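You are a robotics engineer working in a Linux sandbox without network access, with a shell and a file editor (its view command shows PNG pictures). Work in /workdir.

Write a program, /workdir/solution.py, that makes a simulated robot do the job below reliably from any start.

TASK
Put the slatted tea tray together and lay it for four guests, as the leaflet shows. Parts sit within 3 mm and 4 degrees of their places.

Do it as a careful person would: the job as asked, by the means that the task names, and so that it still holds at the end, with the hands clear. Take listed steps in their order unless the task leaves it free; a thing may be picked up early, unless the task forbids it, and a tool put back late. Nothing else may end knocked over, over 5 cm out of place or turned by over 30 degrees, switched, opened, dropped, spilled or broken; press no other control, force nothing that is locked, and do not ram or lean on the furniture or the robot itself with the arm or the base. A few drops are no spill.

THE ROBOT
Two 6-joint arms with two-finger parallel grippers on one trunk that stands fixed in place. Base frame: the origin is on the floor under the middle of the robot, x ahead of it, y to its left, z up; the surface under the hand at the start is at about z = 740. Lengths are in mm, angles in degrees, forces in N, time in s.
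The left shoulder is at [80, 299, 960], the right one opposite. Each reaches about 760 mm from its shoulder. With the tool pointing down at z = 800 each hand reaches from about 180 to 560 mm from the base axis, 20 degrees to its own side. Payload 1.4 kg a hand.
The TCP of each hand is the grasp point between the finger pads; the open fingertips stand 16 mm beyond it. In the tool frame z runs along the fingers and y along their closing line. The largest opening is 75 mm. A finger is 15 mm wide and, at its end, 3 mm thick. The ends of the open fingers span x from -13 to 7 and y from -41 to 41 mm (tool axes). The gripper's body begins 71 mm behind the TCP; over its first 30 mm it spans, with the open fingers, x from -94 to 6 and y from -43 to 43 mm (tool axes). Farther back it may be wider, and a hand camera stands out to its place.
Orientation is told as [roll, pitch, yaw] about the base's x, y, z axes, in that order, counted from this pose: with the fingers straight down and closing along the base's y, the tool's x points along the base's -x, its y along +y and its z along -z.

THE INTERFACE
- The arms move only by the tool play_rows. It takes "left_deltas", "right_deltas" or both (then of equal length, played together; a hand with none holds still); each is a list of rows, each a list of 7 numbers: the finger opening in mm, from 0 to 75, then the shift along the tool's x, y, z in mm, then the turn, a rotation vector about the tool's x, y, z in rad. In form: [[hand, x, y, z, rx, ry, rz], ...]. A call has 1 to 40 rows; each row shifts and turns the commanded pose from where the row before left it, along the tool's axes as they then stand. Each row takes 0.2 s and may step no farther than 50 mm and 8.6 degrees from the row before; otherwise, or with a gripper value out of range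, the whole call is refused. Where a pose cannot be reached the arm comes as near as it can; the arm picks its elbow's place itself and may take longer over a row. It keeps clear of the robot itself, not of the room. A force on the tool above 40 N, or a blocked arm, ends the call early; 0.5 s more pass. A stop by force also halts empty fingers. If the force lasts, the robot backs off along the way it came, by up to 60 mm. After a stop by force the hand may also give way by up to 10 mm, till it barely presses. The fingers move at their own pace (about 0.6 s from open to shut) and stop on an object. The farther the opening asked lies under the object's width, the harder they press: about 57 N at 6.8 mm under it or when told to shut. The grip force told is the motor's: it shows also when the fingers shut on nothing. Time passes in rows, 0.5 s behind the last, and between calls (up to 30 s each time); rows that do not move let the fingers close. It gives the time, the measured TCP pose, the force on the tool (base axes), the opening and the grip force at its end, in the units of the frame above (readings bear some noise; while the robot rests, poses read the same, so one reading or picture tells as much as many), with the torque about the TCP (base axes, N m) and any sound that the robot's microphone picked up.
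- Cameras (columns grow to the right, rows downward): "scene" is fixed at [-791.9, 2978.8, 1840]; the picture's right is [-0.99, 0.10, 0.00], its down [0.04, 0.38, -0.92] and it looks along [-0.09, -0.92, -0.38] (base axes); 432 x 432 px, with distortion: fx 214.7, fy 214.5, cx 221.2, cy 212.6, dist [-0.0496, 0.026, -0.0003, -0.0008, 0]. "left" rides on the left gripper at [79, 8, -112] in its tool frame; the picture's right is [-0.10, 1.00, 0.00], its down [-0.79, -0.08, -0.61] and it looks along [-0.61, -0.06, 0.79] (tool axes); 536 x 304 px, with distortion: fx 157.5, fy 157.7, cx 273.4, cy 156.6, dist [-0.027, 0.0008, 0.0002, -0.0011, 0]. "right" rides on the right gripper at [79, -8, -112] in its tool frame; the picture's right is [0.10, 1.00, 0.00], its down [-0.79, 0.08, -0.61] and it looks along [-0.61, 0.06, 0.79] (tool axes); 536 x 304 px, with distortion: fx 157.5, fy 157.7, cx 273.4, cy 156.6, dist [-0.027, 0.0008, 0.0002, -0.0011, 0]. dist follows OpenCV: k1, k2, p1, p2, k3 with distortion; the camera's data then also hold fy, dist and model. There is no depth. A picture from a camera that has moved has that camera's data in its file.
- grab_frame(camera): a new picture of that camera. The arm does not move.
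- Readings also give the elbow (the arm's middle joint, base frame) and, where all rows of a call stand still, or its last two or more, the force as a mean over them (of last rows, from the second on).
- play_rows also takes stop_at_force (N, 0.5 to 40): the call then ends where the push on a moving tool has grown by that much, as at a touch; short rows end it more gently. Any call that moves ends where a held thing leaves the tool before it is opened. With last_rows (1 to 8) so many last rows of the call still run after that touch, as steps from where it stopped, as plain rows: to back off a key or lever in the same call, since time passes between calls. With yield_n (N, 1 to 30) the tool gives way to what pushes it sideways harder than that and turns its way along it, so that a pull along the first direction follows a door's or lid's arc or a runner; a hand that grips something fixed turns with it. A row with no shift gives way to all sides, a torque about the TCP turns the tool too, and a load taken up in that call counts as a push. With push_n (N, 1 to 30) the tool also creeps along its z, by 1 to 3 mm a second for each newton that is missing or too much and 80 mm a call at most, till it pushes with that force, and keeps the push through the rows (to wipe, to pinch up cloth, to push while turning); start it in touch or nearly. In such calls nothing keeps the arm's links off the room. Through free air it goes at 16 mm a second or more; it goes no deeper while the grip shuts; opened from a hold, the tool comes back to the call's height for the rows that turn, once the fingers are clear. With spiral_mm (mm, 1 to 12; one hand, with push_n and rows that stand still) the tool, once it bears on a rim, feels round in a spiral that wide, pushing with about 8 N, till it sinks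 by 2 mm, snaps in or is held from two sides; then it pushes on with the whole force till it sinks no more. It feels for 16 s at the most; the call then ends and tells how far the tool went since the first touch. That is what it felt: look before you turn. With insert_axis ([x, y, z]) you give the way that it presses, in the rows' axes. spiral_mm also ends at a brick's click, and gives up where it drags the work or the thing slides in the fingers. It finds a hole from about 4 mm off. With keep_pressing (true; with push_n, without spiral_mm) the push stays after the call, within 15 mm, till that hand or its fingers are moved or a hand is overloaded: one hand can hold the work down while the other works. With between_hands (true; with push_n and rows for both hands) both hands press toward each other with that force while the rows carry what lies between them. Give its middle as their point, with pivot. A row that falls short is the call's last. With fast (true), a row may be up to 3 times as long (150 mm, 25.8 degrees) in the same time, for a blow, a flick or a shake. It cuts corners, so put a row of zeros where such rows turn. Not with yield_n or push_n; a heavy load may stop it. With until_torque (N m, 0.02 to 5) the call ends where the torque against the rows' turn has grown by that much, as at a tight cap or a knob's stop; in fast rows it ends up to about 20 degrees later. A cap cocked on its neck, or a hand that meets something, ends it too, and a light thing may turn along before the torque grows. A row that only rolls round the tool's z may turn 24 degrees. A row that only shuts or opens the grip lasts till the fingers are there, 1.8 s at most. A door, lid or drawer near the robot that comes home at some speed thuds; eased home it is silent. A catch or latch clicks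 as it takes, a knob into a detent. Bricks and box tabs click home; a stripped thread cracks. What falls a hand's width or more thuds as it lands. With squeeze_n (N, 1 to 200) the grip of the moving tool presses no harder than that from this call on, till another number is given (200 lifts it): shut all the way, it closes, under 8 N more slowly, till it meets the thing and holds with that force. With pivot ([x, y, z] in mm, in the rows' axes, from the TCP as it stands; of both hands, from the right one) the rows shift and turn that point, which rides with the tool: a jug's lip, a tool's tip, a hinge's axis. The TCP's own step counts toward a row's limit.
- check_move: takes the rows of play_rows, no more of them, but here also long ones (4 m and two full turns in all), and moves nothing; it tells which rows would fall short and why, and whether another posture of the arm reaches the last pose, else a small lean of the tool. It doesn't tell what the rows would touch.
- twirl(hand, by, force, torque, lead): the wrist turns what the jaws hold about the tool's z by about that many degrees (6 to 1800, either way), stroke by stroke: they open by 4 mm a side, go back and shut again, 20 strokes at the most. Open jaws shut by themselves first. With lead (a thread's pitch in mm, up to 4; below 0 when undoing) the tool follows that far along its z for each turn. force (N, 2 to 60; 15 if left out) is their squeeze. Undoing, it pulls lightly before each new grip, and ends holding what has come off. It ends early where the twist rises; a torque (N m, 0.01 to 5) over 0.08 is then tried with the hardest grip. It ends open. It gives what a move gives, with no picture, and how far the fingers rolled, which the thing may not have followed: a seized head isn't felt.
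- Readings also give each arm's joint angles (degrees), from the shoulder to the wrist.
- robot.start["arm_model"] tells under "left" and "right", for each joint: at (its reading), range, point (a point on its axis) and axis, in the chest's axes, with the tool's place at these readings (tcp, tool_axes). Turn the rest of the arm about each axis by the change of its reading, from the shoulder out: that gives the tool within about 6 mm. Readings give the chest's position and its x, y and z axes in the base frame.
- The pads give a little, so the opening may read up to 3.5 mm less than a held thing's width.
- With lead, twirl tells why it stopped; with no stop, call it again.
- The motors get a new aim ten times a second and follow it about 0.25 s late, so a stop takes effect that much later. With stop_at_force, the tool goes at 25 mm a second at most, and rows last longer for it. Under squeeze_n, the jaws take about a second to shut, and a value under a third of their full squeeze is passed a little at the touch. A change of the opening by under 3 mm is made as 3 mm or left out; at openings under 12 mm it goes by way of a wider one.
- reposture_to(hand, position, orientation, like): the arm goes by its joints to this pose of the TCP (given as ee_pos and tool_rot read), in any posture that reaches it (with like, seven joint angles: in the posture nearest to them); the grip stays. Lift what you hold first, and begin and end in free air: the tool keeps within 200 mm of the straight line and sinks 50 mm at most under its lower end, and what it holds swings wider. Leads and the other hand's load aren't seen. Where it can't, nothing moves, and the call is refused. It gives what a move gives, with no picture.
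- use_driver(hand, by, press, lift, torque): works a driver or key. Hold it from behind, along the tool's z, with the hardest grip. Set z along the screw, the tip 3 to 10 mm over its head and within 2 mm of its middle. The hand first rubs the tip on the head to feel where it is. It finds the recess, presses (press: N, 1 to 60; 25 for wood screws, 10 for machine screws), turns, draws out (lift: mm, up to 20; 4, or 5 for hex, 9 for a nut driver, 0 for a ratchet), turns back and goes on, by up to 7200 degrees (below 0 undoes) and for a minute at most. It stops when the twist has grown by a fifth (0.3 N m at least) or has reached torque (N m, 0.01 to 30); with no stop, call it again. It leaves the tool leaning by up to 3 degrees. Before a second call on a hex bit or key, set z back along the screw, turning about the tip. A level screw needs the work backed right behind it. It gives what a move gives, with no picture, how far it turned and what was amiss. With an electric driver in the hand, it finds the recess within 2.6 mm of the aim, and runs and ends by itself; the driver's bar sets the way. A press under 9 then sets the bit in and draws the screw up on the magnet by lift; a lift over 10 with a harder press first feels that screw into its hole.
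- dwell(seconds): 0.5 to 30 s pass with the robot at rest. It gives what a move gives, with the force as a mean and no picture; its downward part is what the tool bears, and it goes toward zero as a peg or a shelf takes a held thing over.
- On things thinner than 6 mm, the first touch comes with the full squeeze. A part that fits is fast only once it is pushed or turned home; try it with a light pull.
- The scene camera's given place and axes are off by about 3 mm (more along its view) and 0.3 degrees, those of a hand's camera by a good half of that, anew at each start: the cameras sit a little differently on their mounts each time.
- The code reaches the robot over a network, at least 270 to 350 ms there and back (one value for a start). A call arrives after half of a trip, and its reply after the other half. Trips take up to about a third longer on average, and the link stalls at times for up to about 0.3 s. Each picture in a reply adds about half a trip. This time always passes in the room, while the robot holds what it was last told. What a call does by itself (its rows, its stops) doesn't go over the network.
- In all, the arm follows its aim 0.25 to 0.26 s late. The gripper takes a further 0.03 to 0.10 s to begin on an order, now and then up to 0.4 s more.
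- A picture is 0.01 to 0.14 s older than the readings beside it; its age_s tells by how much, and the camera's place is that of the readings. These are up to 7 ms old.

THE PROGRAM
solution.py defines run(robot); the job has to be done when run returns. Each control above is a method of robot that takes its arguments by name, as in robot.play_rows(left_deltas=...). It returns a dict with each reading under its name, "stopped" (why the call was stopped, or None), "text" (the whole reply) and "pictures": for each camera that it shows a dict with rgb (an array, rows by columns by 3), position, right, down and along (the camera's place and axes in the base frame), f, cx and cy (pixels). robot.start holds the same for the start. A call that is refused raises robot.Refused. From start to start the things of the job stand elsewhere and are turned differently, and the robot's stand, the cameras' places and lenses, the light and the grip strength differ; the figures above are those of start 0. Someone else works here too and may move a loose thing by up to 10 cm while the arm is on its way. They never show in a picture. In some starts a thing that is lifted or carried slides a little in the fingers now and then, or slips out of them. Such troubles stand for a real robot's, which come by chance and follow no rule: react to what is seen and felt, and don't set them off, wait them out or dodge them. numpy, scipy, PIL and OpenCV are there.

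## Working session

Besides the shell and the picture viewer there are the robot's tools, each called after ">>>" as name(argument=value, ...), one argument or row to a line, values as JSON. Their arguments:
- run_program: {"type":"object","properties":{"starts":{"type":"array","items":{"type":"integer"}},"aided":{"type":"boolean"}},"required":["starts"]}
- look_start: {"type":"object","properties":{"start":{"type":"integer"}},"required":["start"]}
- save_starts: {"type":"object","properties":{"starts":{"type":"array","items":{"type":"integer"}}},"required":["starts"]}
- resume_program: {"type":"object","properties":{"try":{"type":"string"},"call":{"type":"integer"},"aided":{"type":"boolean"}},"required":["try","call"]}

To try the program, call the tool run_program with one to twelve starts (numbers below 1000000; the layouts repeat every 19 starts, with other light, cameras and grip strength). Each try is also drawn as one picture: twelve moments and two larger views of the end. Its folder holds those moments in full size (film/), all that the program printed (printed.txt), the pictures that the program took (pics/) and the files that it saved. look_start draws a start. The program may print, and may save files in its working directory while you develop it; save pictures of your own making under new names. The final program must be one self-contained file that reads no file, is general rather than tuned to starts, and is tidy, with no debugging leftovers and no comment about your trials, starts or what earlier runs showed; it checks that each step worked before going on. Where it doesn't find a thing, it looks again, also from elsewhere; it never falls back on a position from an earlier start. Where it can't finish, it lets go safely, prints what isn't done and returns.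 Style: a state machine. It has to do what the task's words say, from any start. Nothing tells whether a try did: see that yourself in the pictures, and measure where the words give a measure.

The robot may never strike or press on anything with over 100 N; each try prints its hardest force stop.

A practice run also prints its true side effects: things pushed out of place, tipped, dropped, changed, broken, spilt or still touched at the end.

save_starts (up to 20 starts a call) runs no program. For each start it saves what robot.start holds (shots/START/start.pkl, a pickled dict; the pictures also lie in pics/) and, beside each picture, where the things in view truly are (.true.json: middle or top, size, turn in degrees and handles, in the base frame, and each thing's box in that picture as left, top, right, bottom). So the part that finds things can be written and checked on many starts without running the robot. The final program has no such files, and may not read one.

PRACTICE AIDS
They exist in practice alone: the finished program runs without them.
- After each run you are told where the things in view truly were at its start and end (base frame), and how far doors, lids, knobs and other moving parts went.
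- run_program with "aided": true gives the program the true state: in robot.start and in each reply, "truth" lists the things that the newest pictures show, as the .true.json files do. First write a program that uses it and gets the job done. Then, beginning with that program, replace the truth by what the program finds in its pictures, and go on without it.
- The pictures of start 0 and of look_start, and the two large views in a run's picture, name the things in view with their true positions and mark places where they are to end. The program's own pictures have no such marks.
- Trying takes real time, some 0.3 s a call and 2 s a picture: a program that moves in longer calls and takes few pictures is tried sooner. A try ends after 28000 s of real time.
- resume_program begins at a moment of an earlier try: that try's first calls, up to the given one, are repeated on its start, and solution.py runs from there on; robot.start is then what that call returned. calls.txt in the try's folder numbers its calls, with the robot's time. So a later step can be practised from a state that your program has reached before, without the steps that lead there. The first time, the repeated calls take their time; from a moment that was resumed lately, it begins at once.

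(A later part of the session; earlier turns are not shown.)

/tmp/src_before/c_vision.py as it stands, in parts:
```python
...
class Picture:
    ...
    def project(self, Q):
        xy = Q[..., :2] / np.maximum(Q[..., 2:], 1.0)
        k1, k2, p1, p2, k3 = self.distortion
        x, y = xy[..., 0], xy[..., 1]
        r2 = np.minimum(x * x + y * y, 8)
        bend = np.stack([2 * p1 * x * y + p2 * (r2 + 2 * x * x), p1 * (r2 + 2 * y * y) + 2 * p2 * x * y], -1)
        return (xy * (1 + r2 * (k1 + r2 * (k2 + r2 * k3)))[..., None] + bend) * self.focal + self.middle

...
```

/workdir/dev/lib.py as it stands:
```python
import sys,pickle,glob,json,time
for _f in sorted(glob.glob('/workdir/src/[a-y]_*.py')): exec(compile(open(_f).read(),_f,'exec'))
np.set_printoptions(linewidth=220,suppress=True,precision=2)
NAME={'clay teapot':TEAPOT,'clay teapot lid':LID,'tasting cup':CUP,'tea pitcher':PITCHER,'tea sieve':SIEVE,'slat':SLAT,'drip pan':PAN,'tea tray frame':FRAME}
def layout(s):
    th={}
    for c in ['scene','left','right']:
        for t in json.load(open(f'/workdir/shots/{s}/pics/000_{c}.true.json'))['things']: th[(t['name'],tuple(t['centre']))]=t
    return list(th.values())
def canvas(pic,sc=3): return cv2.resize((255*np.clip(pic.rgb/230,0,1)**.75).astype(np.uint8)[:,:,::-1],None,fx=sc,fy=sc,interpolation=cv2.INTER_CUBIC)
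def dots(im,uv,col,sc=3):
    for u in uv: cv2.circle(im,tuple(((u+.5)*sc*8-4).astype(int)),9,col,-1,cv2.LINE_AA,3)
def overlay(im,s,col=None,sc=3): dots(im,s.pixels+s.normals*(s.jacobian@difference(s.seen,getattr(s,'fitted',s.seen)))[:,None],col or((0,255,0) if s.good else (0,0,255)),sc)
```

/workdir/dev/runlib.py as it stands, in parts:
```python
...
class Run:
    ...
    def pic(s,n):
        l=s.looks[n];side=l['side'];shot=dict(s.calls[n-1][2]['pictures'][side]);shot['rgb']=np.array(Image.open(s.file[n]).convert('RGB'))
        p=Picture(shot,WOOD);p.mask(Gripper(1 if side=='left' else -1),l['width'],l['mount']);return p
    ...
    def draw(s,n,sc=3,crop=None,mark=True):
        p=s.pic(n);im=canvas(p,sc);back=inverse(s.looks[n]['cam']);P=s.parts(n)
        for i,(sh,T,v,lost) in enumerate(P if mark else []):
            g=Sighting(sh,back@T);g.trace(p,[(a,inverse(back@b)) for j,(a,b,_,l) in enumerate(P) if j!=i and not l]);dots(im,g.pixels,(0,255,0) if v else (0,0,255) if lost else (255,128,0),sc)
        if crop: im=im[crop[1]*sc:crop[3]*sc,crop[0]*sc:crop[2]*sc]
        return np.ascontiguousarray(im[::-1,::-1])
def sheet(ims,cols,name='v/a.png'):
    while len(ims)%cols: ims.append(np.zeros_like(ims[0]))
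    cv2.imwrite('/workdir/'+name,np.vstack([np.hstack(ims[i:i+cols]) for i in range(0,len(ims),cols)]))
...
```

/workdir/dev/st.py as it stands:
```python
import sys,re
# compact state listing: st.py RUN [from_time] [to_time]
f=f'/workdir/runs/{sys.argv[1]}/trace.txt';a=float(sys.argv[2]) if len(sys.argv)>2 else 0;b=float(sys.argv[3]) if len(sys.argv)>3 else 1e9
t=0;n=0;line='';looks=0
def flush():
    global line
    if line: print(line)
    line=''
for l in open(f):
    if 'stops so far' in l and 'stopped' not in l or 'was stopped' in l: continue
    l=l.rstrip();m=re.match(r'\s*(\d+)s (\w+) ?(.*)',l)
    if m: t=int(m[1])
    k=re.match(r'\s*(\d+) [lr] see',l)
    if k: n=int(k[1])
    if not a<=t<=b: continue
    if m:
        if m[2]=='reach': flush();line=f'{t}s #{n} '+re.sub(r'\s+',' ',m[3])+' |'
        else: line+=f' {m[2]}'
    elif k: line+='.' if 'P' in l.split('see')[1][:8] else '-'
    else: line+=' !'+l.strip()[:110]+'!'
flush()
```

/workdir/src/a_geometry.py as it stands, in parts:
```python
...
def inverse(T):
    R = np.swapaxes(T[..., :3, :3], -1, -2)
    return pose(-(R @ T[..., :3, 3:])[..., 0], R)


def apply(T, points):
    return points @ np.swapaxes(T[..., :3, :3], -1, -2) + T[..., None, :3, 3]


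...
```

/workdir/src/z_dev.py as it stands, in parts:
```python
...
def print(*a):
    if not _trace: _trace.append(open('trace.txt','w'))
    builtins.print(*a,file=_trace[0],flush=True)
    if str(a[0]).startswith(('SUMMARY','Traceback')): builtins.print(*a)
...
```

```bash
cd /workdir && python3 dev/st.py 025_start5 600 | cut -c1-900; echo; python3 dev/st.py 025_start16 500 | cut -c1-900
```

```text
 search----------------
705s #426 teapot left fam 8 at [389.4 563.7 785.2] lean 124 tilt 30 to None |. grasp.... carry. put_aside carry.. set_aside.. search-----
768s #461 teapot left fam 8 at [379.1 567.1 763.9] lean 73 tilt 36 to None |. grasp....- carry- put_aside carry-- set_aside-- search----- !no way to take the teapot to its place! search----------------
899s #531 teapot left fam 8 at [389.7 569.1 767.9] lean 91 tilt 12 to None |- search---------------------- search---------------------- search---------------- !no way to take the teapot to its place! search give_up finish !Not done: teapot, sieve, lid, cup 1, cup 2, cup 3, cup 4! !SUMMARY troubles 1 states 115 [('teapot', 0), ('sieve', 0), ('lid', 0), ('cup 1', 0), ('cup 2', 0), ('cup 3', !

 grasp...... carry.. set_down..... check..
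556s #360 teapot left fam 0 at [363.6 847.1 740.1] lean 0 tilt 50 to ('table', array([275., 705.])) |. grasp........ carry.. set_aside... check..
617s #402 teapot left fam 0 at [276.2 706. 740. ] lean 0 tilt 0 to ('teapot', array([351. , 405.7])) |. grasp.... carry.. set_down............ check..
685s #453 sieve left fam 0 at [ 390.3 -102.7 740.2] lean 0 tilt 0 to ('sieve', array([348. , 284.8])) |. grasp..... carry. !DROP sieve share 0.44 from [438.4  96.5 835.4]! !TEXT 474 ['heard: thud']! !carry: practice drop! recover search-----
746s #487 sieve left fam 0 at [476.9 41.9 740. ] lean 0 tilt 0 to ('sieve', array([348. , 284.8])) |- search-----
784s #500 sieve left fam 0 at [476.7 43.8 740. ] lean 0 tilt 0 to ('sieve', array([348.1, 284.3])) |- search-----
820s #515 sieve left fam 0 at [476.4 41.9 740. ] lean 0 tilt 0 to ('sieve', array([348.1, 284.4])) |- search-----
858s #529 sieve left fam 0 at [475.8 42.2 740. ] lean 0 tilt 0 to ('sieve', array([348.1, 284.2])) |- search-----
895s #543 sieve left fam 0 at [475.6 42.1 740. ] lean 0 tilt 0 to ('sieve', array([348.2, 284.3])) |- search-----
932s #557 sieve left fam 0 at [475.7 42.6 740. ] lean 0 tilt 0 to ('sieve', array([348.2, 284.5])) |- search-----
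970s #571 sieve left fam 0 at [475.7 42.3 740. ] lean 0 tilt 0 to ('sieve', array([348.2, 284.5])) |- search-----
1006s #585 sieve left fam 0 at [475.1 42.3 740. ] lean 0 tilt 0 to ('sieve', array([348.2, 284.6])) |- search give_up finish !Not done: sieve, lid, cup 1, cup 2, cup 3, cup 4! !SUMMARY troubles 2 states 134 [('sieve', 0), ('lid', 0), ('cup 1', 0), ('cup 2', 0), ('cup 3', 0), ('cup 4', 0!
```

```bash
cd /workdir && grep -n -A12 "DROP sieve" runs/025_start16/trace.txt | cut -c1-200; grep -A3 " 746s" runs/025_start16/trace.txt | cut -c1-200; cd dev; python3 - <<'EOF'
from runlib import *
R=Run('025_start16');print([n for n in R.looks if 474<n<502])
R=Run('025_start5');print([n for n in R.looks if 370<n<540])
EOF
cd ..; grep -n -A200 "DROP teapot" runs/025_start5/trace.txt | grep -v "^--" | cut -c1-190 | awk 'NR<=75'
```

```text
256:   DROP sieve share 0.44 from [438.4  96.5 835.4]
257-   TEXT 474 ['heard: thud']
258-carry: practice drop
259-   729s recover 
260-   733s search 
261-    479 l see  1  -- ['sieve'] 
262-    481 l see  4  -- ['sieve'] 
263-    483 l see  6F -- ['sieve'] 
264-    485 l see  4F -- ['sieve'] 
265-    487 l see  5F -- ['sieve'] 
266-   746s reach sieve left fam 0 at [476.9  41.9 740. ] lean 0 tilt 0 to ('sieve', array([348. , 284.8]))
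267-    489 l see 10F -- ['sieve']  grasp [ 1.2 -4.2 50.9  0.   0.7  0. ] M[476.8  41.7 753. ] L0 T[489.0, 49.0, 753.0] -115.0 180
268-   752s search 
   746s reach sieve left fam 0 at [476.9  41.9 740. ] lean 0 tilt 0 to ('sieve', array([348. , 284.8]))
    489 l see 10F -- ['sieve']  grasp [ 1.2 -4.2 50.9  0.   0.7  0. ] M[476.8  41.7 753. ] L0 T[489.0, 49.0, 753.0] -115.0 180
   752s search 
    491 l see  1  -- ['sieve']  M[476.8  41.8 753. ] L0 T[489.0, 49.0, 753.0] -115.0 180
[479, 481, 483, 485, 487, 489, 491, 493, 495, 498, 500]
[372, 374, 376, 378, 380, 382, 385, 387, 389, 391, 393, 395, 397, 399, 401, 403, 405, 407, 409, 411, 413, 416, 418, 420, 422, 424, 426, 428, 430, 432, 435, 438, 441, 442, 444, 446, 448, 453, 455, 457, 459, 461, 463, 465, 468, 471, 474, 476, 479, 480, 482, 484, 486, 491, 493, 495, 497, 499, 501, 503, 505, 507, 509, 511, 513, 515, 517, 519, 521, 523, 525, 527, 529, 531, 533, 535, 537, 539]
195:   DROP teapot share 0.55 from [429.2 591.6 807.8]
196-carry: practice drop
197-   557s recover 
198-   562s search 
199-    354 l see 10F -- ['teapot'] 
200-    356 l see  9F -- ['teapot'] 
201-    358 l see  8F -- ['teapot'] 
202-    360 l see  9F -- ['teapot'] 
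203-    362 l see  4F -- ['teapot'] 
204-    364 l see 11F -- ['teapot']  M[375.8 561.9 768.5] L0 T[387.0, 541.0, 768.0] -46.0 110
205-    366 l see 10F -- ['teapot']  M[375.8 561.9 768.5] L0 T[387.0, 541.0, 768.0] -46.0 110
206-    368 l see 10F -- ['teapot']  M[375.8 561.9 768.5] L0 T[387.0, 541.0, 768.0] -46.0 110
207-    370 l see 11F -- ['teapot']  M[375.8 561.9 768.5] L0 T[387.0, 541.0, 768.0] -46.0 110
208-    372 l see  5F -- ['teapot']  M[375.8 561.9 768.5] L0 T[387.0, 541.0, 768.0] -46.0 110
209-    374 l see  8F -- ['teapot']  M[360.3 543.1 768.5] L0 T[387.0, 541.0, 768.0] -46.0 110
210-    376 l see  9F -- ['teapot']  M[360.3 543.1 768.5] L0 T[387.0, 541.0, 768.0] -46.0 110
211-    378 l see  8F -- ['teapot']  M[360.3 543.1 768.5] L0 T[387.0, 541.0, 768.0] -46.0 110
212-    380 l see  8F -- ['teapot']  M[360.3 543.1 768.5] L0 T[387.0, 541.0, 768.0] -46.0 110
213-    382 l see  3F -- ['teapot']  M[360.3 543.1 768.5] L0 T[387.0, 541.0, 768.0] -46.0 110
214-    385 r see  6F -- ['teapot']  M[387.1 523.7 768.5] L0 T[387.0, 541.0, 768.0] -46.0 110
215-    387 r see  5F -- ['teapot']  M[387.1 523.7 768.5] L0 T[387.0, 541.0, 768.0] -46.0 110
216-    389 r see  1  -- ['teapot']  M[387.1 523.7 768.5] L0 T[387.0, 541.0, 768.0] -46.0 110
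217-    391 r see  0  -- ['teapot']  M[387.1 523.7 768.5] L0 T[387.0, 541.0, 768.0] -46.0 110
218-    393 r see  0  -- ['teapot']  M[387.1 523.7 768.5] L0 T[387.0, 541.0, 768.0] -46.0 110
219-   641s search 
220-    395 r see  0  -- ['teapot'] 
221-    397 r see  0  -- ['teapot'] 
222-    399 r see  0  -- ['teapot'] 
223-    401 r see  0  -- ['teapot'] 
224-    403 r see  0  -- ['teapot'] 
225-    405 r see  0  -- ['teapot'] 
226-    407 r see  0  -- ['teapot'] 
227-    409 r see  0  -- ['teapot'] 
228-    411 r see  0  -- ['teapot'] 
229-    413 r see  0  -- ['teapot'] 
230-    416 l see  0  -- ['teapot'] 
231-    418 l see  5F -- ['teapot'] 
232-    420 l see 11F -- ['teapot'] 
233-    422 l see  9F -- ['teapot'] 
234-    424 l see  4F -- ['teapot'] 
235-    426 l see  0  -- ['teapot'] 
236-   705s reach teapot left fam 8 at [389.4 563.7 785.2] lean 124 tilt 30 to None
237-    428 l see 11F P0.82   grasp [25.5 36.2 79.1 -0.4  7.4 -7.1] M[369.  549.9 770.7] L114 T[387.0, 541.0, 768.0] -46.0 110
238-   714s grasp 
239-    430 l see 11F P0.88   grasp [ 6.7 21.6 44.3 -0.1  0.6 -1. ] M[368.9 550.  770.8] L113 T[387.0, 541.0, 768.0] -46.0 110
240-    432 l see 10F P0.77   grasp [ 1.   1.8 -0.2  4.4  0.6 -3.1] M[367.6 549.8 770.5] L110 T[386.0, 540.0, 768.0] -43.0 110
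241-    435 l see 10F P0.81   grasp [ 0.7  2.9 -0.8  0.1  0.6 -1. ] M[367.2 549.7 770.3] L110 T[386.0, 540.0, 768.0] -43.0 110
242-    438 l see 10F P0.79   grasp [ 0.5 -0.8  0.2  0.   0.2 -0.4] M[367.3 549.6 770.1] L109 T[386.0, 540.0, 768.0] -43.0 110
243-   733s carry width 58.1
244-    441 l see 10F P0.74   inhand [1.4 0.9 1.8 2.3 0.6 1.1]
245-   733s put_aside 
246-   733s carry width 58.1
247-    442 l see 10F P0.72   inhand [1.5 0.9 1.7 2.6 0.8 1.3]
248-    444 l see  9F P0.76   est [-15.6  12.2   8.1] yaw -2.4 lean 2.9 inhand [2.2 0.7 2.4 3.8 3.2 1.7]
249-   740s set_aside 
250-    446 l see  8F P0.80   est [-6.1  4.4  2.6] yaw -0.6 lean 1.0 inhand [2.1 0.6 2.8 4.4 3.4 2. ]
251-    448 l see  8F P0.79   est [-3.2  2.7  0.2] yaw -0.8 lean 1.1 inhand [2.1 0.4 3.2 4.8 3.8 2.4]
252-   751s search 
253-    453 l see 10F -- ['teapot']  est [ 11.9 -11.1  -9.9] yaw -0.2 lean 63.6
254-    455 l see  9F -- ['teapot']  est [ 11.9 -11.1  -9.9] yaw -0.2 lean 63.6
255-    457 l see 11F -- ['teapot']  est [ 11.9 -11.1  -9.9] yaw -0.2 lean 63.6
256-    459 l see  9F -- ['teapot']  est [ 11.9 -11.1  -9.9] yaw -0.2 lean 63.6
257-    461 l see  5F -- ['teapot']  est [ 11.9 -11.1  -9.9] yaw -0.2 lean 63.6
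258-   768s reach teapot left fam 8 at [379.1 567.1 763.9] lean 73 tilt 36 to None
259-    463 l see 11F P0.97   grasp [-53.5   5.7  67.8   0.7  -0.6  -0.7]
260-   777s grasp 
261-    465 l see  9F P0.94   grasp [-31.    4.   41.8   0.4   0.1   0.1]
262-    468 l see  9F P0.95   grasp [-30.3   6.3  43.7  -0.3   0.3  -0.1]
263-    471 l see  9F P0.93   grasp [-31.1   2.8  42.    0.1  -0.6   0.2]
264-    474 l see  9F P0.80   grasp [-27.8   4.8  40.    0.    0.4   0. ]
265-    476 l see  5F -- ['teapot']  grasp [-1.8 -4.3 -1.5  0.7 -0.7  0.4]
266-   799s carry width 58.5
267-    479 l see  6F --   inhand [ 0.5  5.   3.4 -0.4  0.7 -0.1]
268-   799s put_aside 
269-   799s carry width 58.5
```

```bash
cd /workdir/dev && python3 fall.py SIEVE:025_start16:479,481,483,485,487 && cp ../v/a.png ../v/b.png && python3 runlib.py 025_start5 s 354 358 428 438 448 463 476 486
```

```text
025_start16 [479, 481, 483, 485, 487] truth [([489.0, 49.0, 753.0], -115.0, 180)] 300 clues [[473.23  56.83 743.23]] 0.1s
   13 rough 1.1s refine 1.1s
   agr 0.89 score 0.22 (4.21) [477.38  41.87 737.71] from [476.32  43.9  750.23] lean 2 z [ 0.03 -0.    1.  ] y [ 1.   -0.02 -0.03]
   agr 0.79 score 4.36 (4.52) [480.4   40.54 756.61] from [480.88  40.96 755.9 ] lean 162 z [-0.27  0.16 -0.95] y [ 0.86  0.48 -0.17]
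   agr 0.48 score 4.00 (4.08) [469.08  47.19 756.74] from [472.44  45.07 756.12] lean 24 z [ 0.13 -0.38  0.91] y [ 0.97  0.24 -0.04]
   agr 0.45 score 3.91 (4.12) [473.43  47.43 753.4 ] from [472.53  44.3  755.53] lean 26 z [-0.04 -0.43  0.9 ] y [ 0.98 -0.17 -0.04]
```

View /workdir/v/b.png

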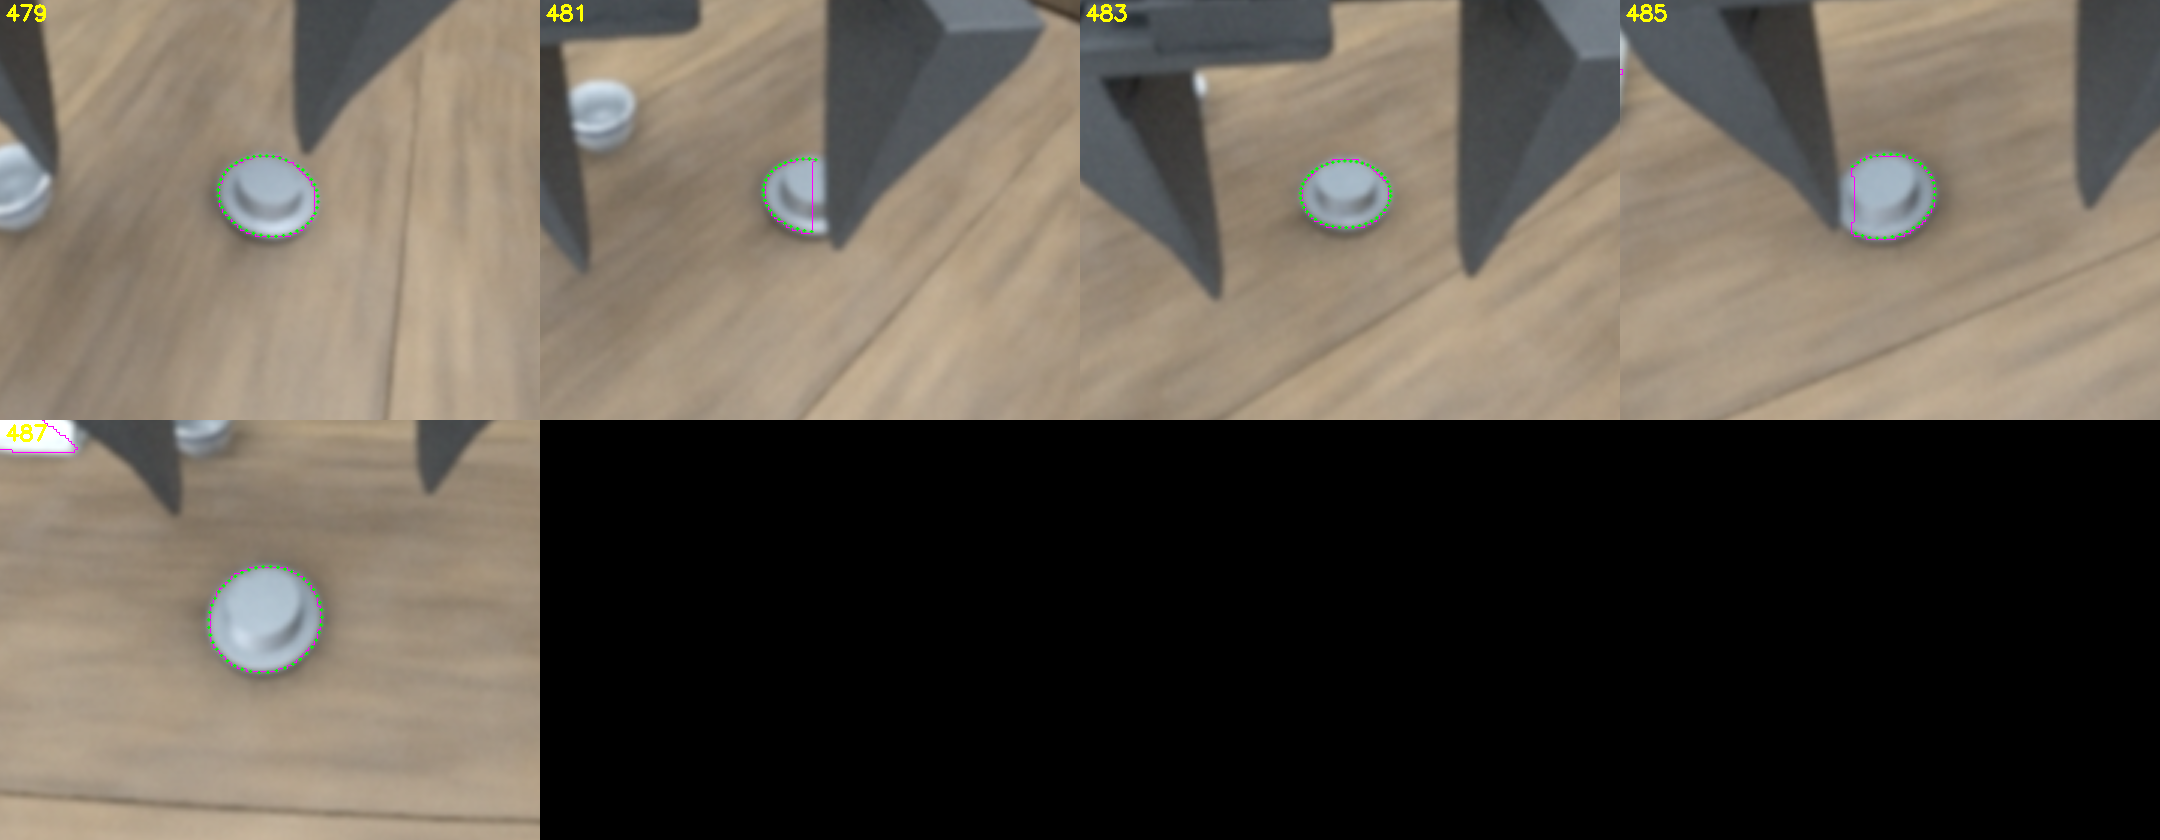

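View /workdir/v/a.png

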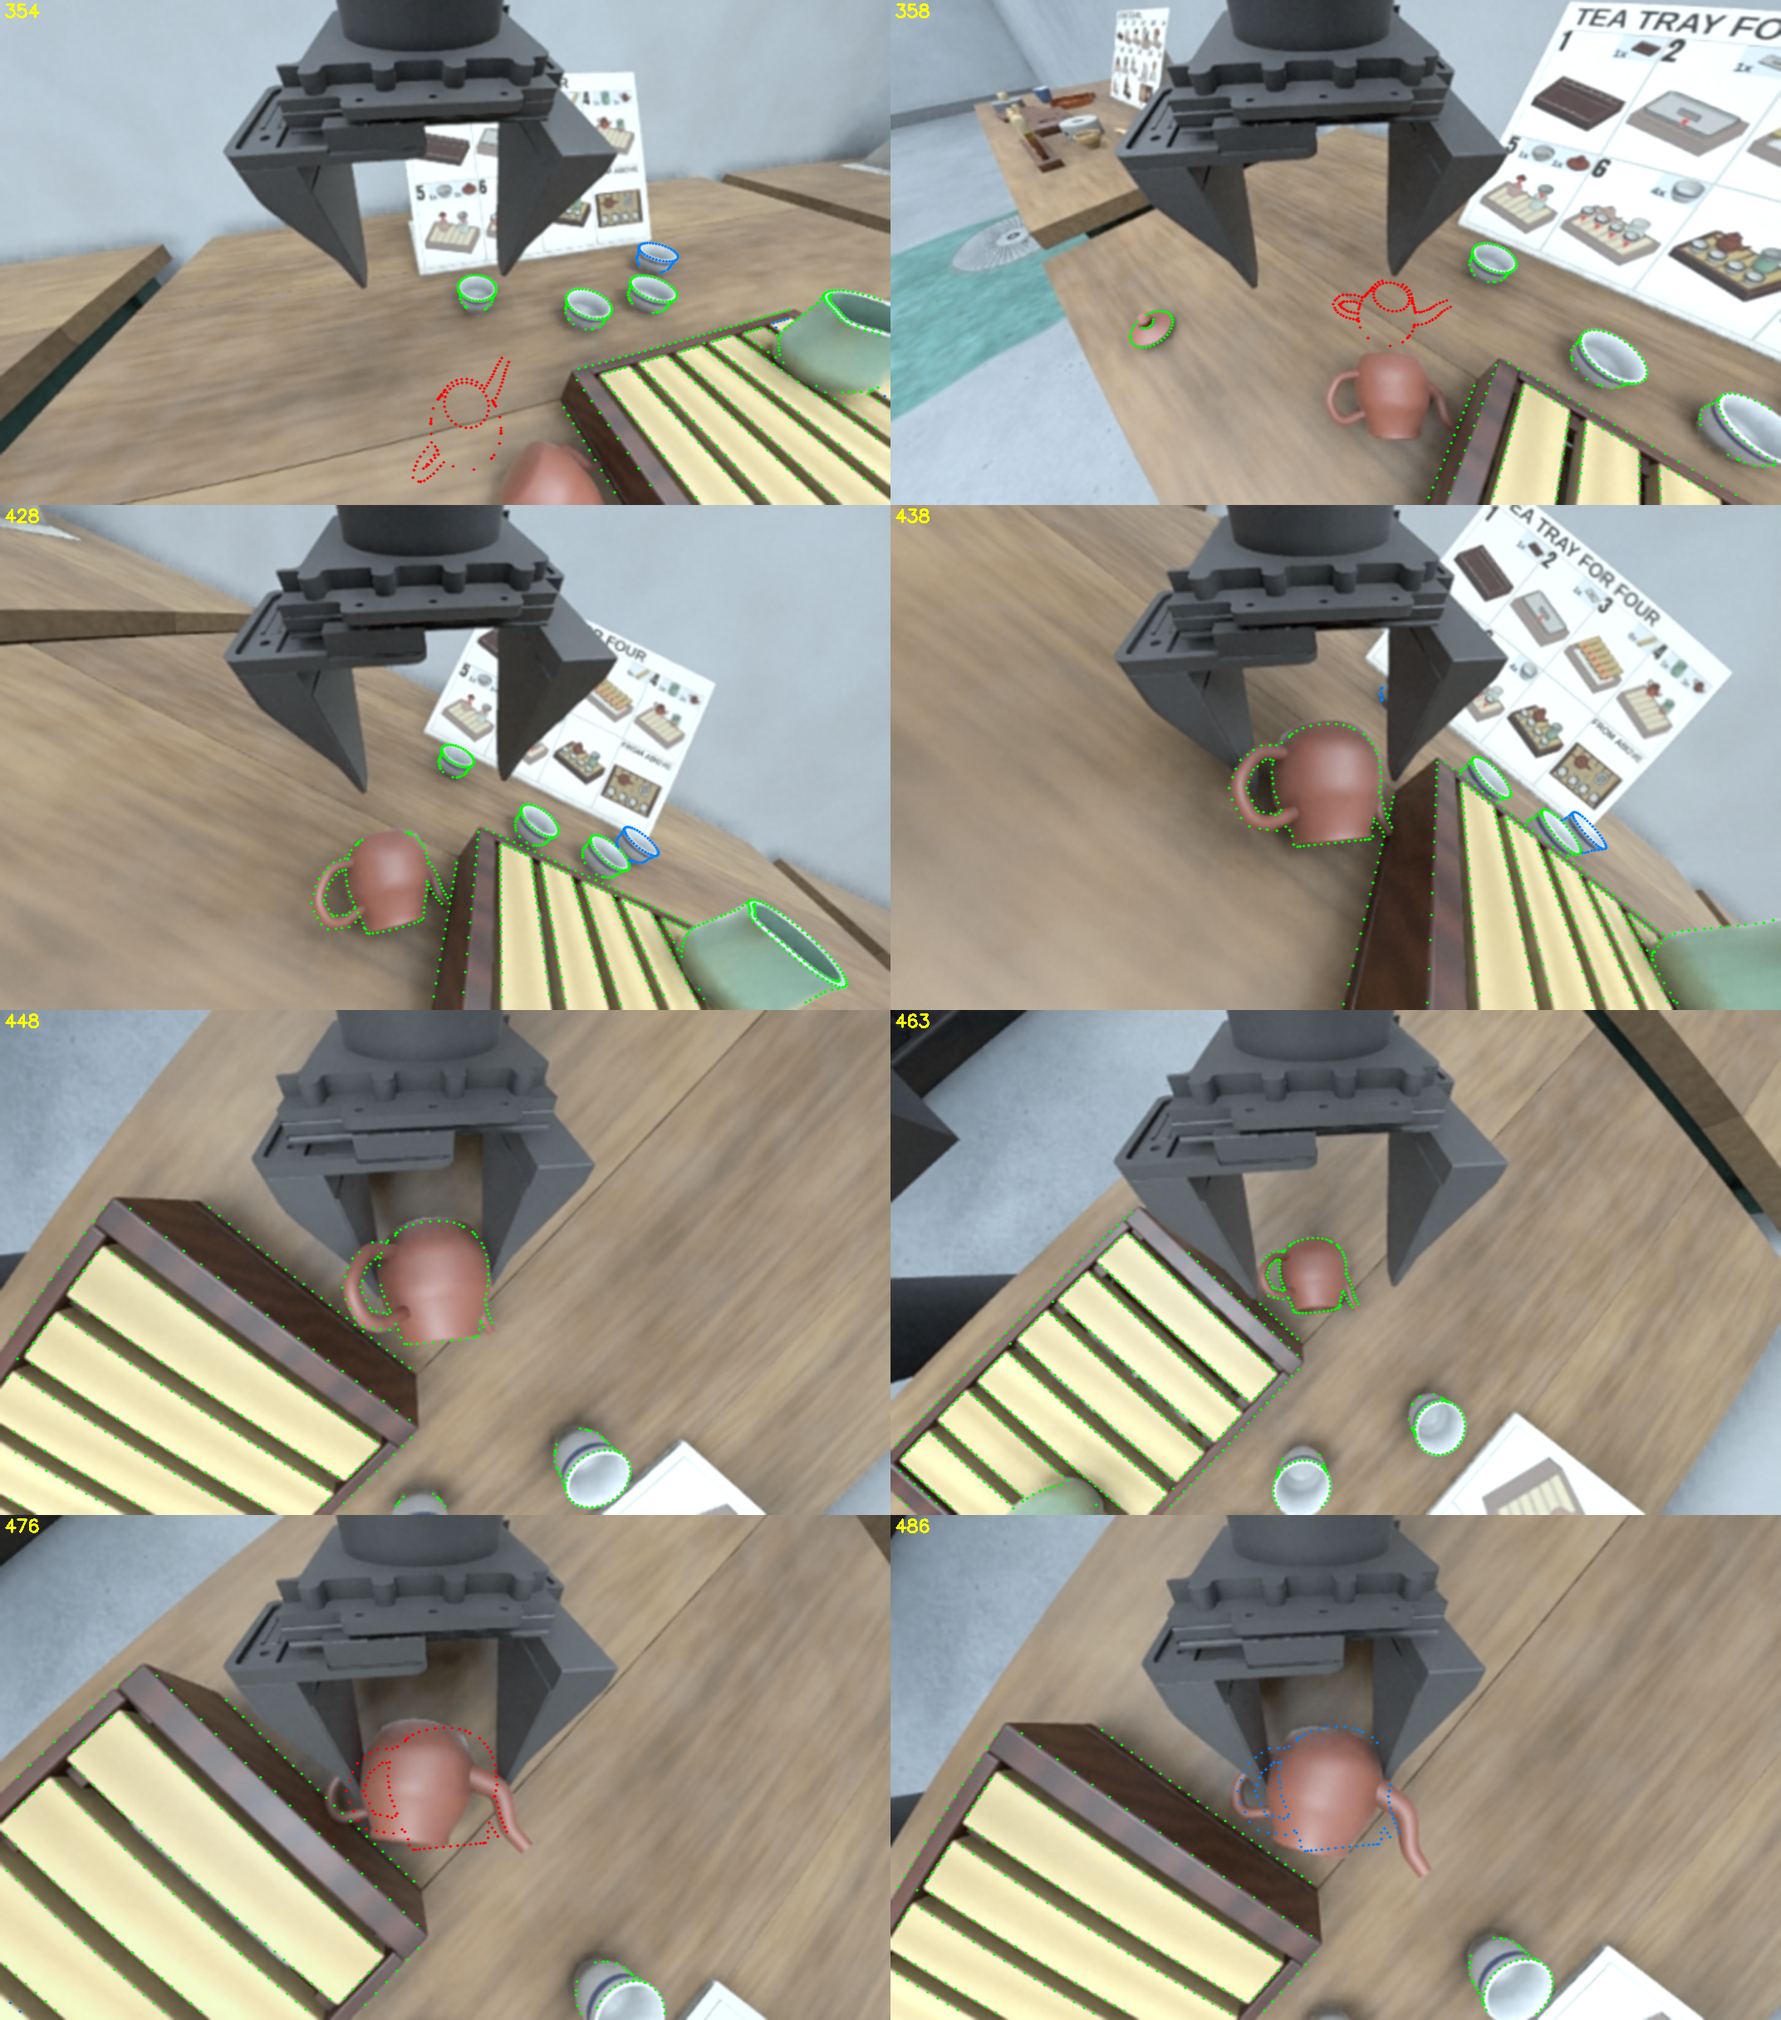

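```bash
cd /workdir && for s in 14 4 3 1 11 13 17 2; do echo "== $s"; python3 dev/st.py 025_start$s | grep -A1 -E '!|put_aside|search' | grep -v '^--' | grep -E '!|put_aside|search|lean [1-9]' | sed -E "s/ to \(('[a-z 0-9]*'), array[^|]*/ to \1/; s/TEXT [0-9]* //g; s/!carry: practice drop!//" | cut -c1-420; done
```

```text
== 14
 !SUMMARY drops ['cup 4', 'lid', 'sieve']! survey------------
444s #306 slat 6 left fam 0 at [667.3 28.6 739.8] lean 0 tilt 38 to 'table'|. grasp... !grasp: the slat is not where it was! recover.
770s #527 sieve left fam 0 at [354.9 -86.3 740.4] lean 0 tilt 0 to 'sieve'|. grasp... carry. !DROP sieve share 0.62 from [427.  176.5 844.8]! !['heard: thud']!  recover search-----
875s #587 lid left fam 0 at [558.8 788.6 740. ] lean 0 tilt 58 to 'table'|. grasp... !grasp: the lid is not where it was! recover.
895s #600 lid left fam 0 at [560.3 789. 739.9] lean 0 tilt 58 to 'table'|. grasp.... carry. !DROP lid share 0.40 from [511.2 755.3 766.6]!  recover search-----
938s #630 lid left fam 0 at [513.6 763.5 739.2] lean 7 tilt 45 to 'table'|.
1230s #836 cup 4 left fam 0 at [558.9 573.6 739.8] lean 1 tilt 30 to 'cup 4'|. grasp..... carry. !DROP cup 4 share 0.50 from [470.6 352.5 812.2]!  recover search----- !no way to take the cup to its place! search-----
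1301s #879 cup 4 left fam 7 at [471.9 335.9 784. ] lean 138 tilt 22 to None |.
1307s #881 cup 4 left fam 8 at [470.1 331.5 789.5] lean 138 tilt 37 to None |. grasp...-. !grasp: the fingers closed to 4.1 mm on the cup! recover-
1337s #900 cup 4 left fam 8 at [470.9 333.3 792.3] lean 145 tilt 26 to None |- !['left hand out of reach, approached as far as the arm can: row 2 (row 2: joint 4 at its end (1 is at! recover !REFUSED reposture_to it found no way there; nothing moved!-
1344s #906 cup 4 left fam 8 at [470.9 333.3 792.3] lean 145 tilt 26 to None |- !['left hand out of reach, approached as far as the arm can: row 2 (row 2: joint 4 at its end (1 is at! recover !REFUSED reposture_to it found no way there; nothing moved!-
1350s #912 cup 4 left fam 8 at [470.9 333.3 792.3] lean 145 tilt 32 to None |- !['left hand out of reach, approached as far as the arm can: row 5 (row 5: joint 4 at its end (1 is at! recover !REFUSED reposture_to it found no way there; nothing moved!-
1358s #918 cup 4 left fam 8 at [470.9 333.3 792.3] lean 145 tilt 38 to None |- !['left hand out of reach, approached as far as the arm can: row 2 (row 2: joint 4 at its end (1 is at! recover !REFUSED reposture_to it found no way there; nothing moved!-
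1365s #924 cup 4 left fam 8 at [470.9 333.3 792.3] lean 145 tilt 38 to None |- !['left hand out of reach, approached as far as the arm can: row 6 (row 6: joint 4 at its end (1 is at! recover !REFUSED reposture_to it found no way there; nothing moved!-
1372s #930 cup 4 left fam 7 at [470.9 333.3 792.3] lean 145 tilt 38 to None |-- search----- !no way to take the cup to its place! search----- !no way to take the cup to its place! search-----
1429s #965 cup 4 left fam 0 at [470.7 374.6 741.7] lean 7 tilt 7 to 'cup 4'|. grasp... carry.. set_down....... check.. inspect.. finish !The tray is laid.! !SUMMARY troubles 11 states 216 [] undone []!
== 4
 !SUMMARY drops ['pitcher', 'slat 6', 'teapot']! survey------------
377s #234 slat 6 right fam 2 at [601.7 67.3 739.9] lean 1 tilt 50 to 'table'|. grasp...... carry. !DROP slat 6 share 0.65 from [534.9  64.2 820.4]!  recover search-----
642s #401 pitcher left fam 0 at [473.4 1.5 739.9] lean 0 tilt 20 to 'pitcher'|. grasp... carry. !DROP pitcher share 0.55 from [438.7 202.2 802.3]!  recover search-----
692s #428 pitcher left fam 7 at [396.7 176. 774.8] lean 98 tilt 50 to None |. grasp- !grasp: the pitcher is not where it was! recover- search-----
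723s #444 pitcher left fam 7 at [396.5 175.6 772.3] lean 94 tilt 58 to None |. grasp- !grasp: the pitcher is not where it was! recover- search-----
754s #460 pitcher left fam 7 at [396.5 175.6 772.3] lean 93 tilt 57 to None |. grasp- !grasp: the pitcher is not where it was! recover- search-----
785s #476 pitcher left fam 7 at [395.7 175.1 778.3] lean 103 tilt 56 to None |. grasp- !grasp: the pitcher is not where it was! recover- search....--..--...---.----- search.-...-..--------.----- search....--.---...---
1023s #606 pitcher right fam 7 at [395.7 177.5 773.7] lean 96 tilt 48 to None |- search-----
1053s #620 pitcher left fam 7 at [396.8 177.2 770.5] lean 91 tilt 55 to None |. grasp.- carry. put_aside carry.. set_aside... check..
1142s #669 teapot left fam 0 at [501.3 822.8 739.7] lean 2 tilt 52 to 'table'|. grasp....... carry. !DROP teapot share 0.39 from [439.2 783.8 770.2]!  recover search-----
1604s #970 cup 4 left fam 0 at [506.6 691.9 740. ] lean 1 tilt 31 to 'cup 4'|. grasp. !grasp: the cup is not where it was! recover.
1615s #976 cup 4 left fam 0 at [506.5 692. 740. ] lean 1 tilt 31 to 'cup 4'|.
1669s #1011 cup 4 left fam 0 at [427.8 585.3 740. ] lean 0 tilt 0 to 'cup 4'|. grasp.. carry.. set_down...... check... inspect.. finish !The tray is laid.! !SUMMARY troubles 8 states 223 [('slat 6', 2)] undone []!
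== 3
 !SUMMARY drops ['cup 4', 'pitcher', 'sieve']! survey------------
334s #215 slat 3 left fam 0 at [ 275.5 -163.8 740. ] lean 0 tilt 10 to 'slat 3'|. grasp...... !['stopped in row 5 (left hand): the held thing left the tool; the commanded pose is now the measured ! recover search-----
400s #250 slat 3 left fam 0 at [ 273.6 -159.3 740. ] lean 0 tilt 10 to 'slat 3'|. grasp.. carry.. set_down....... feel_in......... feel_in......... feel_in....... put_aside carry.. set_aside.. check..
1262s #752 pitcher right fam 0 at [ 395.4 -473.2 739.4] lean 0 tilt 0 to 'pitcher'|. grasp... carry. !DROP pitcher share 0.32 from [ 454.6 -370.1  784. ]!  recover carry. put_aside carry.. set_aside... check..
1388s #830 teapot left fam 2 at [794.3 292.4 739.7] lean 1 tilt 57 to 'table'|. grasp.. !grasp: the teapot is not where it was! recover.
1400s #840 teapot left fam 2 at [794.4 292.4 739.7] lean 1 tilt 60 to 'table'|. grasp... !grasp: the teapot is not where it was! recover.
1418s #853 teapot left fam 2 at [795.3 292.6 739.7] lean 1 tilt 57 to 'table'|. grasp...... carry.. set_aside... check..
1570s #958 sieve right fam 0 at [ 237.1 -383.7 740.4] lean 0 tilt 0 to 'sieve'|. grasp.. carry. !DROP sieve share 0.73 from [ 448.4 -164.9  857.4]! !['heard: thud']!  recover search-----
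2012s #1236 cup 4 right fam 0 at [690.9 -11.8 739.5] lean 1 tilt 58 to 'table'|. grasp-- carry. !DROP cup 4 share 0.64 from [467.3 -75.3 893.7]!  recover search-----
2057s #1260 cup 4 right fam 8 at [ 536.1 -306.6 775.8] lean 178 tilt 50 to None |. grasp..... carry. put_aside carry.. set_aside.... search-----
2125s #1304 cup 4 right fam 0 at [ 541.2 -318.6 740. ] lean 0 tilt 0 to 'cup 4'|. grasp.. carry.. set_down........ check.. inspect.. finish !The tray is laid.! !SUMMARY troubles 6 states 260 [('slat 3', 2), ('slat 4', 2), ('slat 5', 2)] undone []!
== 1
 !SUMMARY drops ['slat 2', 'slat 4', 'teapot']! survey------------
50s #25 drip pan left fam 0 at [348.7 593.2 740. ] lean 0 tilt 0 to 'drip pan'|. grasp..... carry. !['stopped in row 7 (left hand): the held thing left the tool; the commanded pose is now the measured o! recover search-----
198s #123 slat 2 left fam 0 at [299.7 104.3 740. ] lean 0 tilt 0 to 'slat 2'|. grasp.. carry. !DROP slat 2 share 0.67 from [353.6 314.  825.7]!  recover search-----
239s #147 slat 2 left fam 0 at [335.4 309. 783.7] lean 29 tilt 29 to 'slat 2'|.
392s #252 slat 4 left fam 0 at [463.9 64.5 739.9] lean 0 tilt 0 to 'slat 4'|. grasp........ carry. !DROP slat 4 share 0.38 from [447.7 178.5 827.8]!  recover search----------....-
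629s #404 pitcher right fam 0 at [ 541.5 -123.7 740. ] lean 0 tilt 0 to 'table'|. grasp...... carry.. carry.. !carry: the pitcher has left the fingers! recover search-----
719s #445 pitcher left fam 0 at [367.8 -18.9 740. ] lean 0 tilt 0 to 'pitcher'|. grasp... carry. !['stopped in row 6 (left hand): the held thing left the tool; the commanded pose is now the measured ! recover search-----
818s #508 teapot left fam 0 at [335.6 855.4 740.1] lean 0 tilt 38 to 'table'|. grasp.. carry. !DROP teapot share 0.76 from [274.6 733.3 768.4]! !['stopped in row 2 (left hand): the held thing left the tool; the commanded pose is now the measured ! recover search-----
1176s #726 cup 4 left fam 0 at [524.8 535. 739.6] lean 0 tilt 0 to 'cup 4'|. grasp.. carry.. set_down.... check.. inspect.. finish !The tray is laid.! !SUMMARY troubles 6 states 172 [('cup 2', 2)] undone []!
== 11
 !SUMMARY drops ['cup 4', 'lid', 'teapot']! survey------------
386s #265 pitcher right fam 0 at [ 389.9 -682.7 739.9] lean 0 tilt 10 to 'pitcher'|. grasp...... carry. !['stopped in row 5 (right hand): the held thing left the tool; the commanded pose is now the measured! recover search-----
505s #339 teapot left fam 0 at [450.9 216.1 740. ] lean 1 tilt 30 to 'teapot'|. grasp.. carry. !DROP teapot share 0.70 from [421.6 -80.2 814.6]!  recover search-----
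748s #510 lid right fam 0 at [293.9 163.3 739.9] lean 0 tilt 0 to 'lid'|. grasp.. carry. !DROP lid share 0.81 from [ 360.4 -130.   863.5]! !['heard: thud']!  recover search-----
788s #534 lid right fam 6 at [381.1 -47.9 762.6] lean 130 tilt 10 to None |. grasp.... carry. put_aside carry.. set_aside.. search-----
1023s #682 cup 4 right fam 0 at [522.5 -97.4 739.8] lean 0 tilt 0 to 'cup 4'|. grasp..... carry. !DROP cup 4 share 0.47 from [ 452. -257.  823.]!  recover search-----
1078s #715 cup 4 right fam 0 at [ 450.5 -255.4 740. ] lean 0 tilt 0 to 'cup 4'|. grasp.. carry.. set_down... check.. inspect.. finish !The tray is laid.! !SUMMARY troubles 4 states 166 [('teapot', 2)] undone []!
== 13
 !SUMMARY drops ['cup 2', 'slat 4', 'teapot']! survey------------
270s #177 slat 4 right fam 0 at [ 421.7 -478.7 740.1] lean 0 tilt 0 to 'slat 4'|. grasp.. carry. !DROP slat 4 share 0.70 from [ 367.1 -310.7  825.2]!  recover search-----
311s #201 slat 4 right fam 1 at [ 349.1 -341.9 779.7] lean 31 tilt 27 to 'table'|. grasp... carry.. set_aside.. check..
470s #300 slat 6 left fam 0 at [285. 994.5 740. ] lean 0 tilt 50 to 'table'|- search---------------.....
757s #477 teapot left fam 0 at [509.2 199.5 739.9] lean 1 tilt 1 to 'table'|. grasp..... carry. !DROP teapot share 0.52 from [422.1 109.8 769.3]!  recover !['stopped in row 4 (left hand): the held thing left the tool; the commanded pose is now the measured ! recover search-----
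1121s #714 cup 2 right fam 0 at [ 500.7 -161.8 739.8] lean 1 tilt 1 to 'cup 2'|. grasp.. carry. !DROP cup 2 share 0.61 from [ 345.1 -212.6  890.3]!  recover search-----
1166s #738 cup 2 right fam 0 at [ 297.7 -216.7 788.2] lean 3 tilt 13 to 'cup 2'|. grasp... carry.. set_down.. check..
1282s #819 cup 4 right fam 0 at [547.9 -25.5 739.8] lean 1 tilt 30 to 'cup 4'|. grasp..... carry.. set_down... check.. inspect.. finish !The tray is laid.! !SUMMARY troubles 4 states 172 [('teapot', 2)] undone []!
== 17
 !SUMMARY drops ['cup 2', 'pitcher', 'slat 2']! survey------------
176s #105 slat 2 left fam 0 at [357.8 79.1 740. ] lean 0 tilt 0 to 'slat 2'|. grasp.. carry. !DROP slat 2 share 0.48 from [384.7 249.5 825.7]!  recover search-----
217s #129 slat 2 left fam 0 at [376.8 262.3 780.6] lean 20 tilt 20 to 'slat 2'|. grasp... carry.. set_down..... feel_in...... check..
568s #353 pitcher right fam 0 at [ 513.1 -100.3 740.1] lean 0 tilt 10 to 'table'|. grasp....... carry. !DROP pitcher share 0.62 from [436.6 -42.  764.8]!  recover carry.. set_aside.. check..
945s #590 cup 2 left fam 0 at [466.5 288.2 739.9] lean 0 tilt 0 to 'cup 2'|. grasp.. carry. !DROP cup 2 share 0.46 from [389.3 355.3 885.3]! !['heard: thud']!  recover search-----
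990s #614 cup 2 left fam 0 at [388.7 354. 787.9] lean 1 tilt 9 to 'cup 2'|. grasp... carry.. set_down.... check..
1095s #683 cup 4 left fam 0 at [513.5 575.7 739.8] lean 1 tilt 10 to 'cup 4'|. grasp...... carry.. set_down..... check.. inspect.. finish !The tray is laid.! !SUMMARY troubles 3 states 172 [] undone []!
== 2
 !SUMMARY drops ['cup 1', 'sieve', 'teapot']! survey------------
689s #481 teapot left fam 1 at [470.4 842.1 740.2] lean 0 tilt 54 to 'table'|. grasp...... carry. !DROP teapot share 0.69 from [384.6 698.8 767. ]!  recover search-----
801s #553 sieve left fam 0 at [298.8 -97.4 740.2] lean 0 tilt 0 to 'sieve'|. grasp.... carry. !DROP sieve share 0.60 from [413.2 135.1 842.1]! !['heard: thud']!  recover search-----
989s #676 cup 1 left fam 0 at [559.1 398.1 739.8] lean 0 tilt 0 to 'cup 1'|. grasp.. carry. !DROP cup 1 share 0.51 from [406.9 503.  817.7]!  recover search-----
1212s #815 cup 4 left fam 0 at [459.4 80.1 740.1] lean 0 tilt 0 to 'cup 4'|. grasp.. carry.. set_down..... check.. inspect.. finish !The tray is laid.! !SUMMARY troubles 3 states 185 [] undone []!
```

```bash
cd /workdir && grep -A14 "DROP cup 4" runs/025_start14/trace.txt | cut -c1-150; grep -A22 "DROP pitcher" runs/025_start4/trace.txt | cut -c1-170
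```

```text
   DROP cup 4 share 0.50 from [470.6 352.5 812.2]
carry: practice drop
  1266s recover 
  1271s search 
    861 l see  5  -- ['pitcher', 'cup']  M[470.3 352.8 756. ] L0 T[487.0, 342.0, 756.0] -38.0 0
    863 l see 10F -- ['cup']  M[470.3 352.8 756. ] L0 T[487.0, 342.0, 756.0] -38.0 0
    865 l see 14F -- ['cup']  M[470.3 352.8 756. ] L0 T[487.0, 342.0, 756.0] -38.0 0
    867 l see 13F -- ['cup']  M[470.3 352.8 756. ] L0 T[487.0, 342.0, 756.0] -38.0 0
    869 l see 12F -- ['cup']  M[470.3 352.8 756. ] L0 T[487.0, 342.0, 756.0] -38.0 0
no way to take the cup to its place
  1284s search 
    871 l see 11F -- ['cup']  M[483.  353.8 771.3] L140 T[487.0, 342.0, 756.0] -38.0 0
    873 l see 10F -- ['cup']  M[483.  353.8 771.3] L140 T[487.0, 342.0, 756.0] -38.0 0
    875 l see 14F -- ['cup']  M[483.  353.8 771.3] L140 T[487.0, 342.0, 756.0] -38.0 0
    877 l see 14F -- ['cup']  M[483.  353.8 771.3] L140 T[487.0, 342.0, 756.0] -38.0 0
   DROP pitcher share 0.55 from [438.7 202.2 802.3]
carry: practice drop
   673s recover 
   678s search 
    420 l see  1  -- ['pitcher'] 
    422 l see  5  -- ['pitcher'] 
    424 l see 11F -- ['pitcher'] 
    426 l see 10F -- ['pitcher'] 
    428 l see  9F -- ['pitcher'] 
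   692s reach pitcher left fam 7 at [396.7 176.  774.8] lean 98 tilt 50 to None
    430 l see  9F P0.67 ['cup']  grasp [70.5  6.4 59.   0.4 -0.9  0.1] M[372.9 155.4 770.7] L99 T[375.0, 151.0, 768.0] 174.0 94
   700s grasp 
    432 l see  5F -- ['pitcher', 'cup']  grasp [35.7  1.9 30.2  0.2 -0.5 -0.1] M[373.4 154.7 771.3] L99 T[375.0, 151.0, 768.0] 174.0 94
grasp: the pitcher is not where it was
   703s recover 
    434 l see  9F -- ['pitcher']  M[373.3 154.8 771.2] L99 T[375.0, 151.0, 768.0] 174.0 94
   707s search 
    436 l see  1  -- ['pitcher']  M[373.3 154.8 771.2] L99 T[375.0, 151.0, 768.0] 174.0 94
    438 l see  8F -- ['pitcher']  M[373.2 154.8 771.2] L99 T[375.0, 151.0, 768.0] 174.0 94
    440 l see  8F -- ['pitcher']  M[373.2 154.8 771.2] L99 T[375.0, 151.0, 768.0] 174.0 94
    442 l see  7F -- ['pitcher']  M[373.1 154.8 771.2] L99 T[375.0, 151.0, 768.0] 174.0 94
    444 l see 10F -- ['pitcher']  M[373.1 154.7 771.2] L99 T[375.0, 151.0, 768.0] 174.0 94
   723s reach pitcher left fam 7 at [396.5 175.6 772.3] lean 94 tilt 58 to None
```

```bash
cd /workdir/dev && python3 - <<'EOF'
from runlib import *
A,B=Run('025_start14'),Run('025_start4')
def cut(R,n,P,w=150,h=110,sc=3):
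    p=R.pic(n);c=p.project(apply(inverse(R.looks[n]['cam']),np.array([P],float)))[0];x,y=np.clip(c-(w/2,h/2),0,p.size-(w,h)).astype(int)
    im=R.draw(n,sc,(x,y,x+w,y+h));cv2.putText(im,str(n),(5,20),0,.7,(0,255,255),2);return im
sheet([cut(A,n,(483,350,760)) for n in (861,863,865,867,869,879,881,889)]+[cut(B,n,(373,155,770)) for n in (424,430,432,448)],4)
EOF
```

```text
Traceback (most recent call last):
  File "<stdin>", line 6, in <module>
  File "<stdin>", line 4, in cut
  File "/workdir/dev/runlib.py", line 10, in pic
    l=s.looks[n];side=l['side'];shot=dict(s.calls[n-1][2]['pictures'][side]);shot['rgb']=np.array(Image.open(s.file[n]).convert('RGB'))
      ~~~~~~~^^^
KeyError: 889
```

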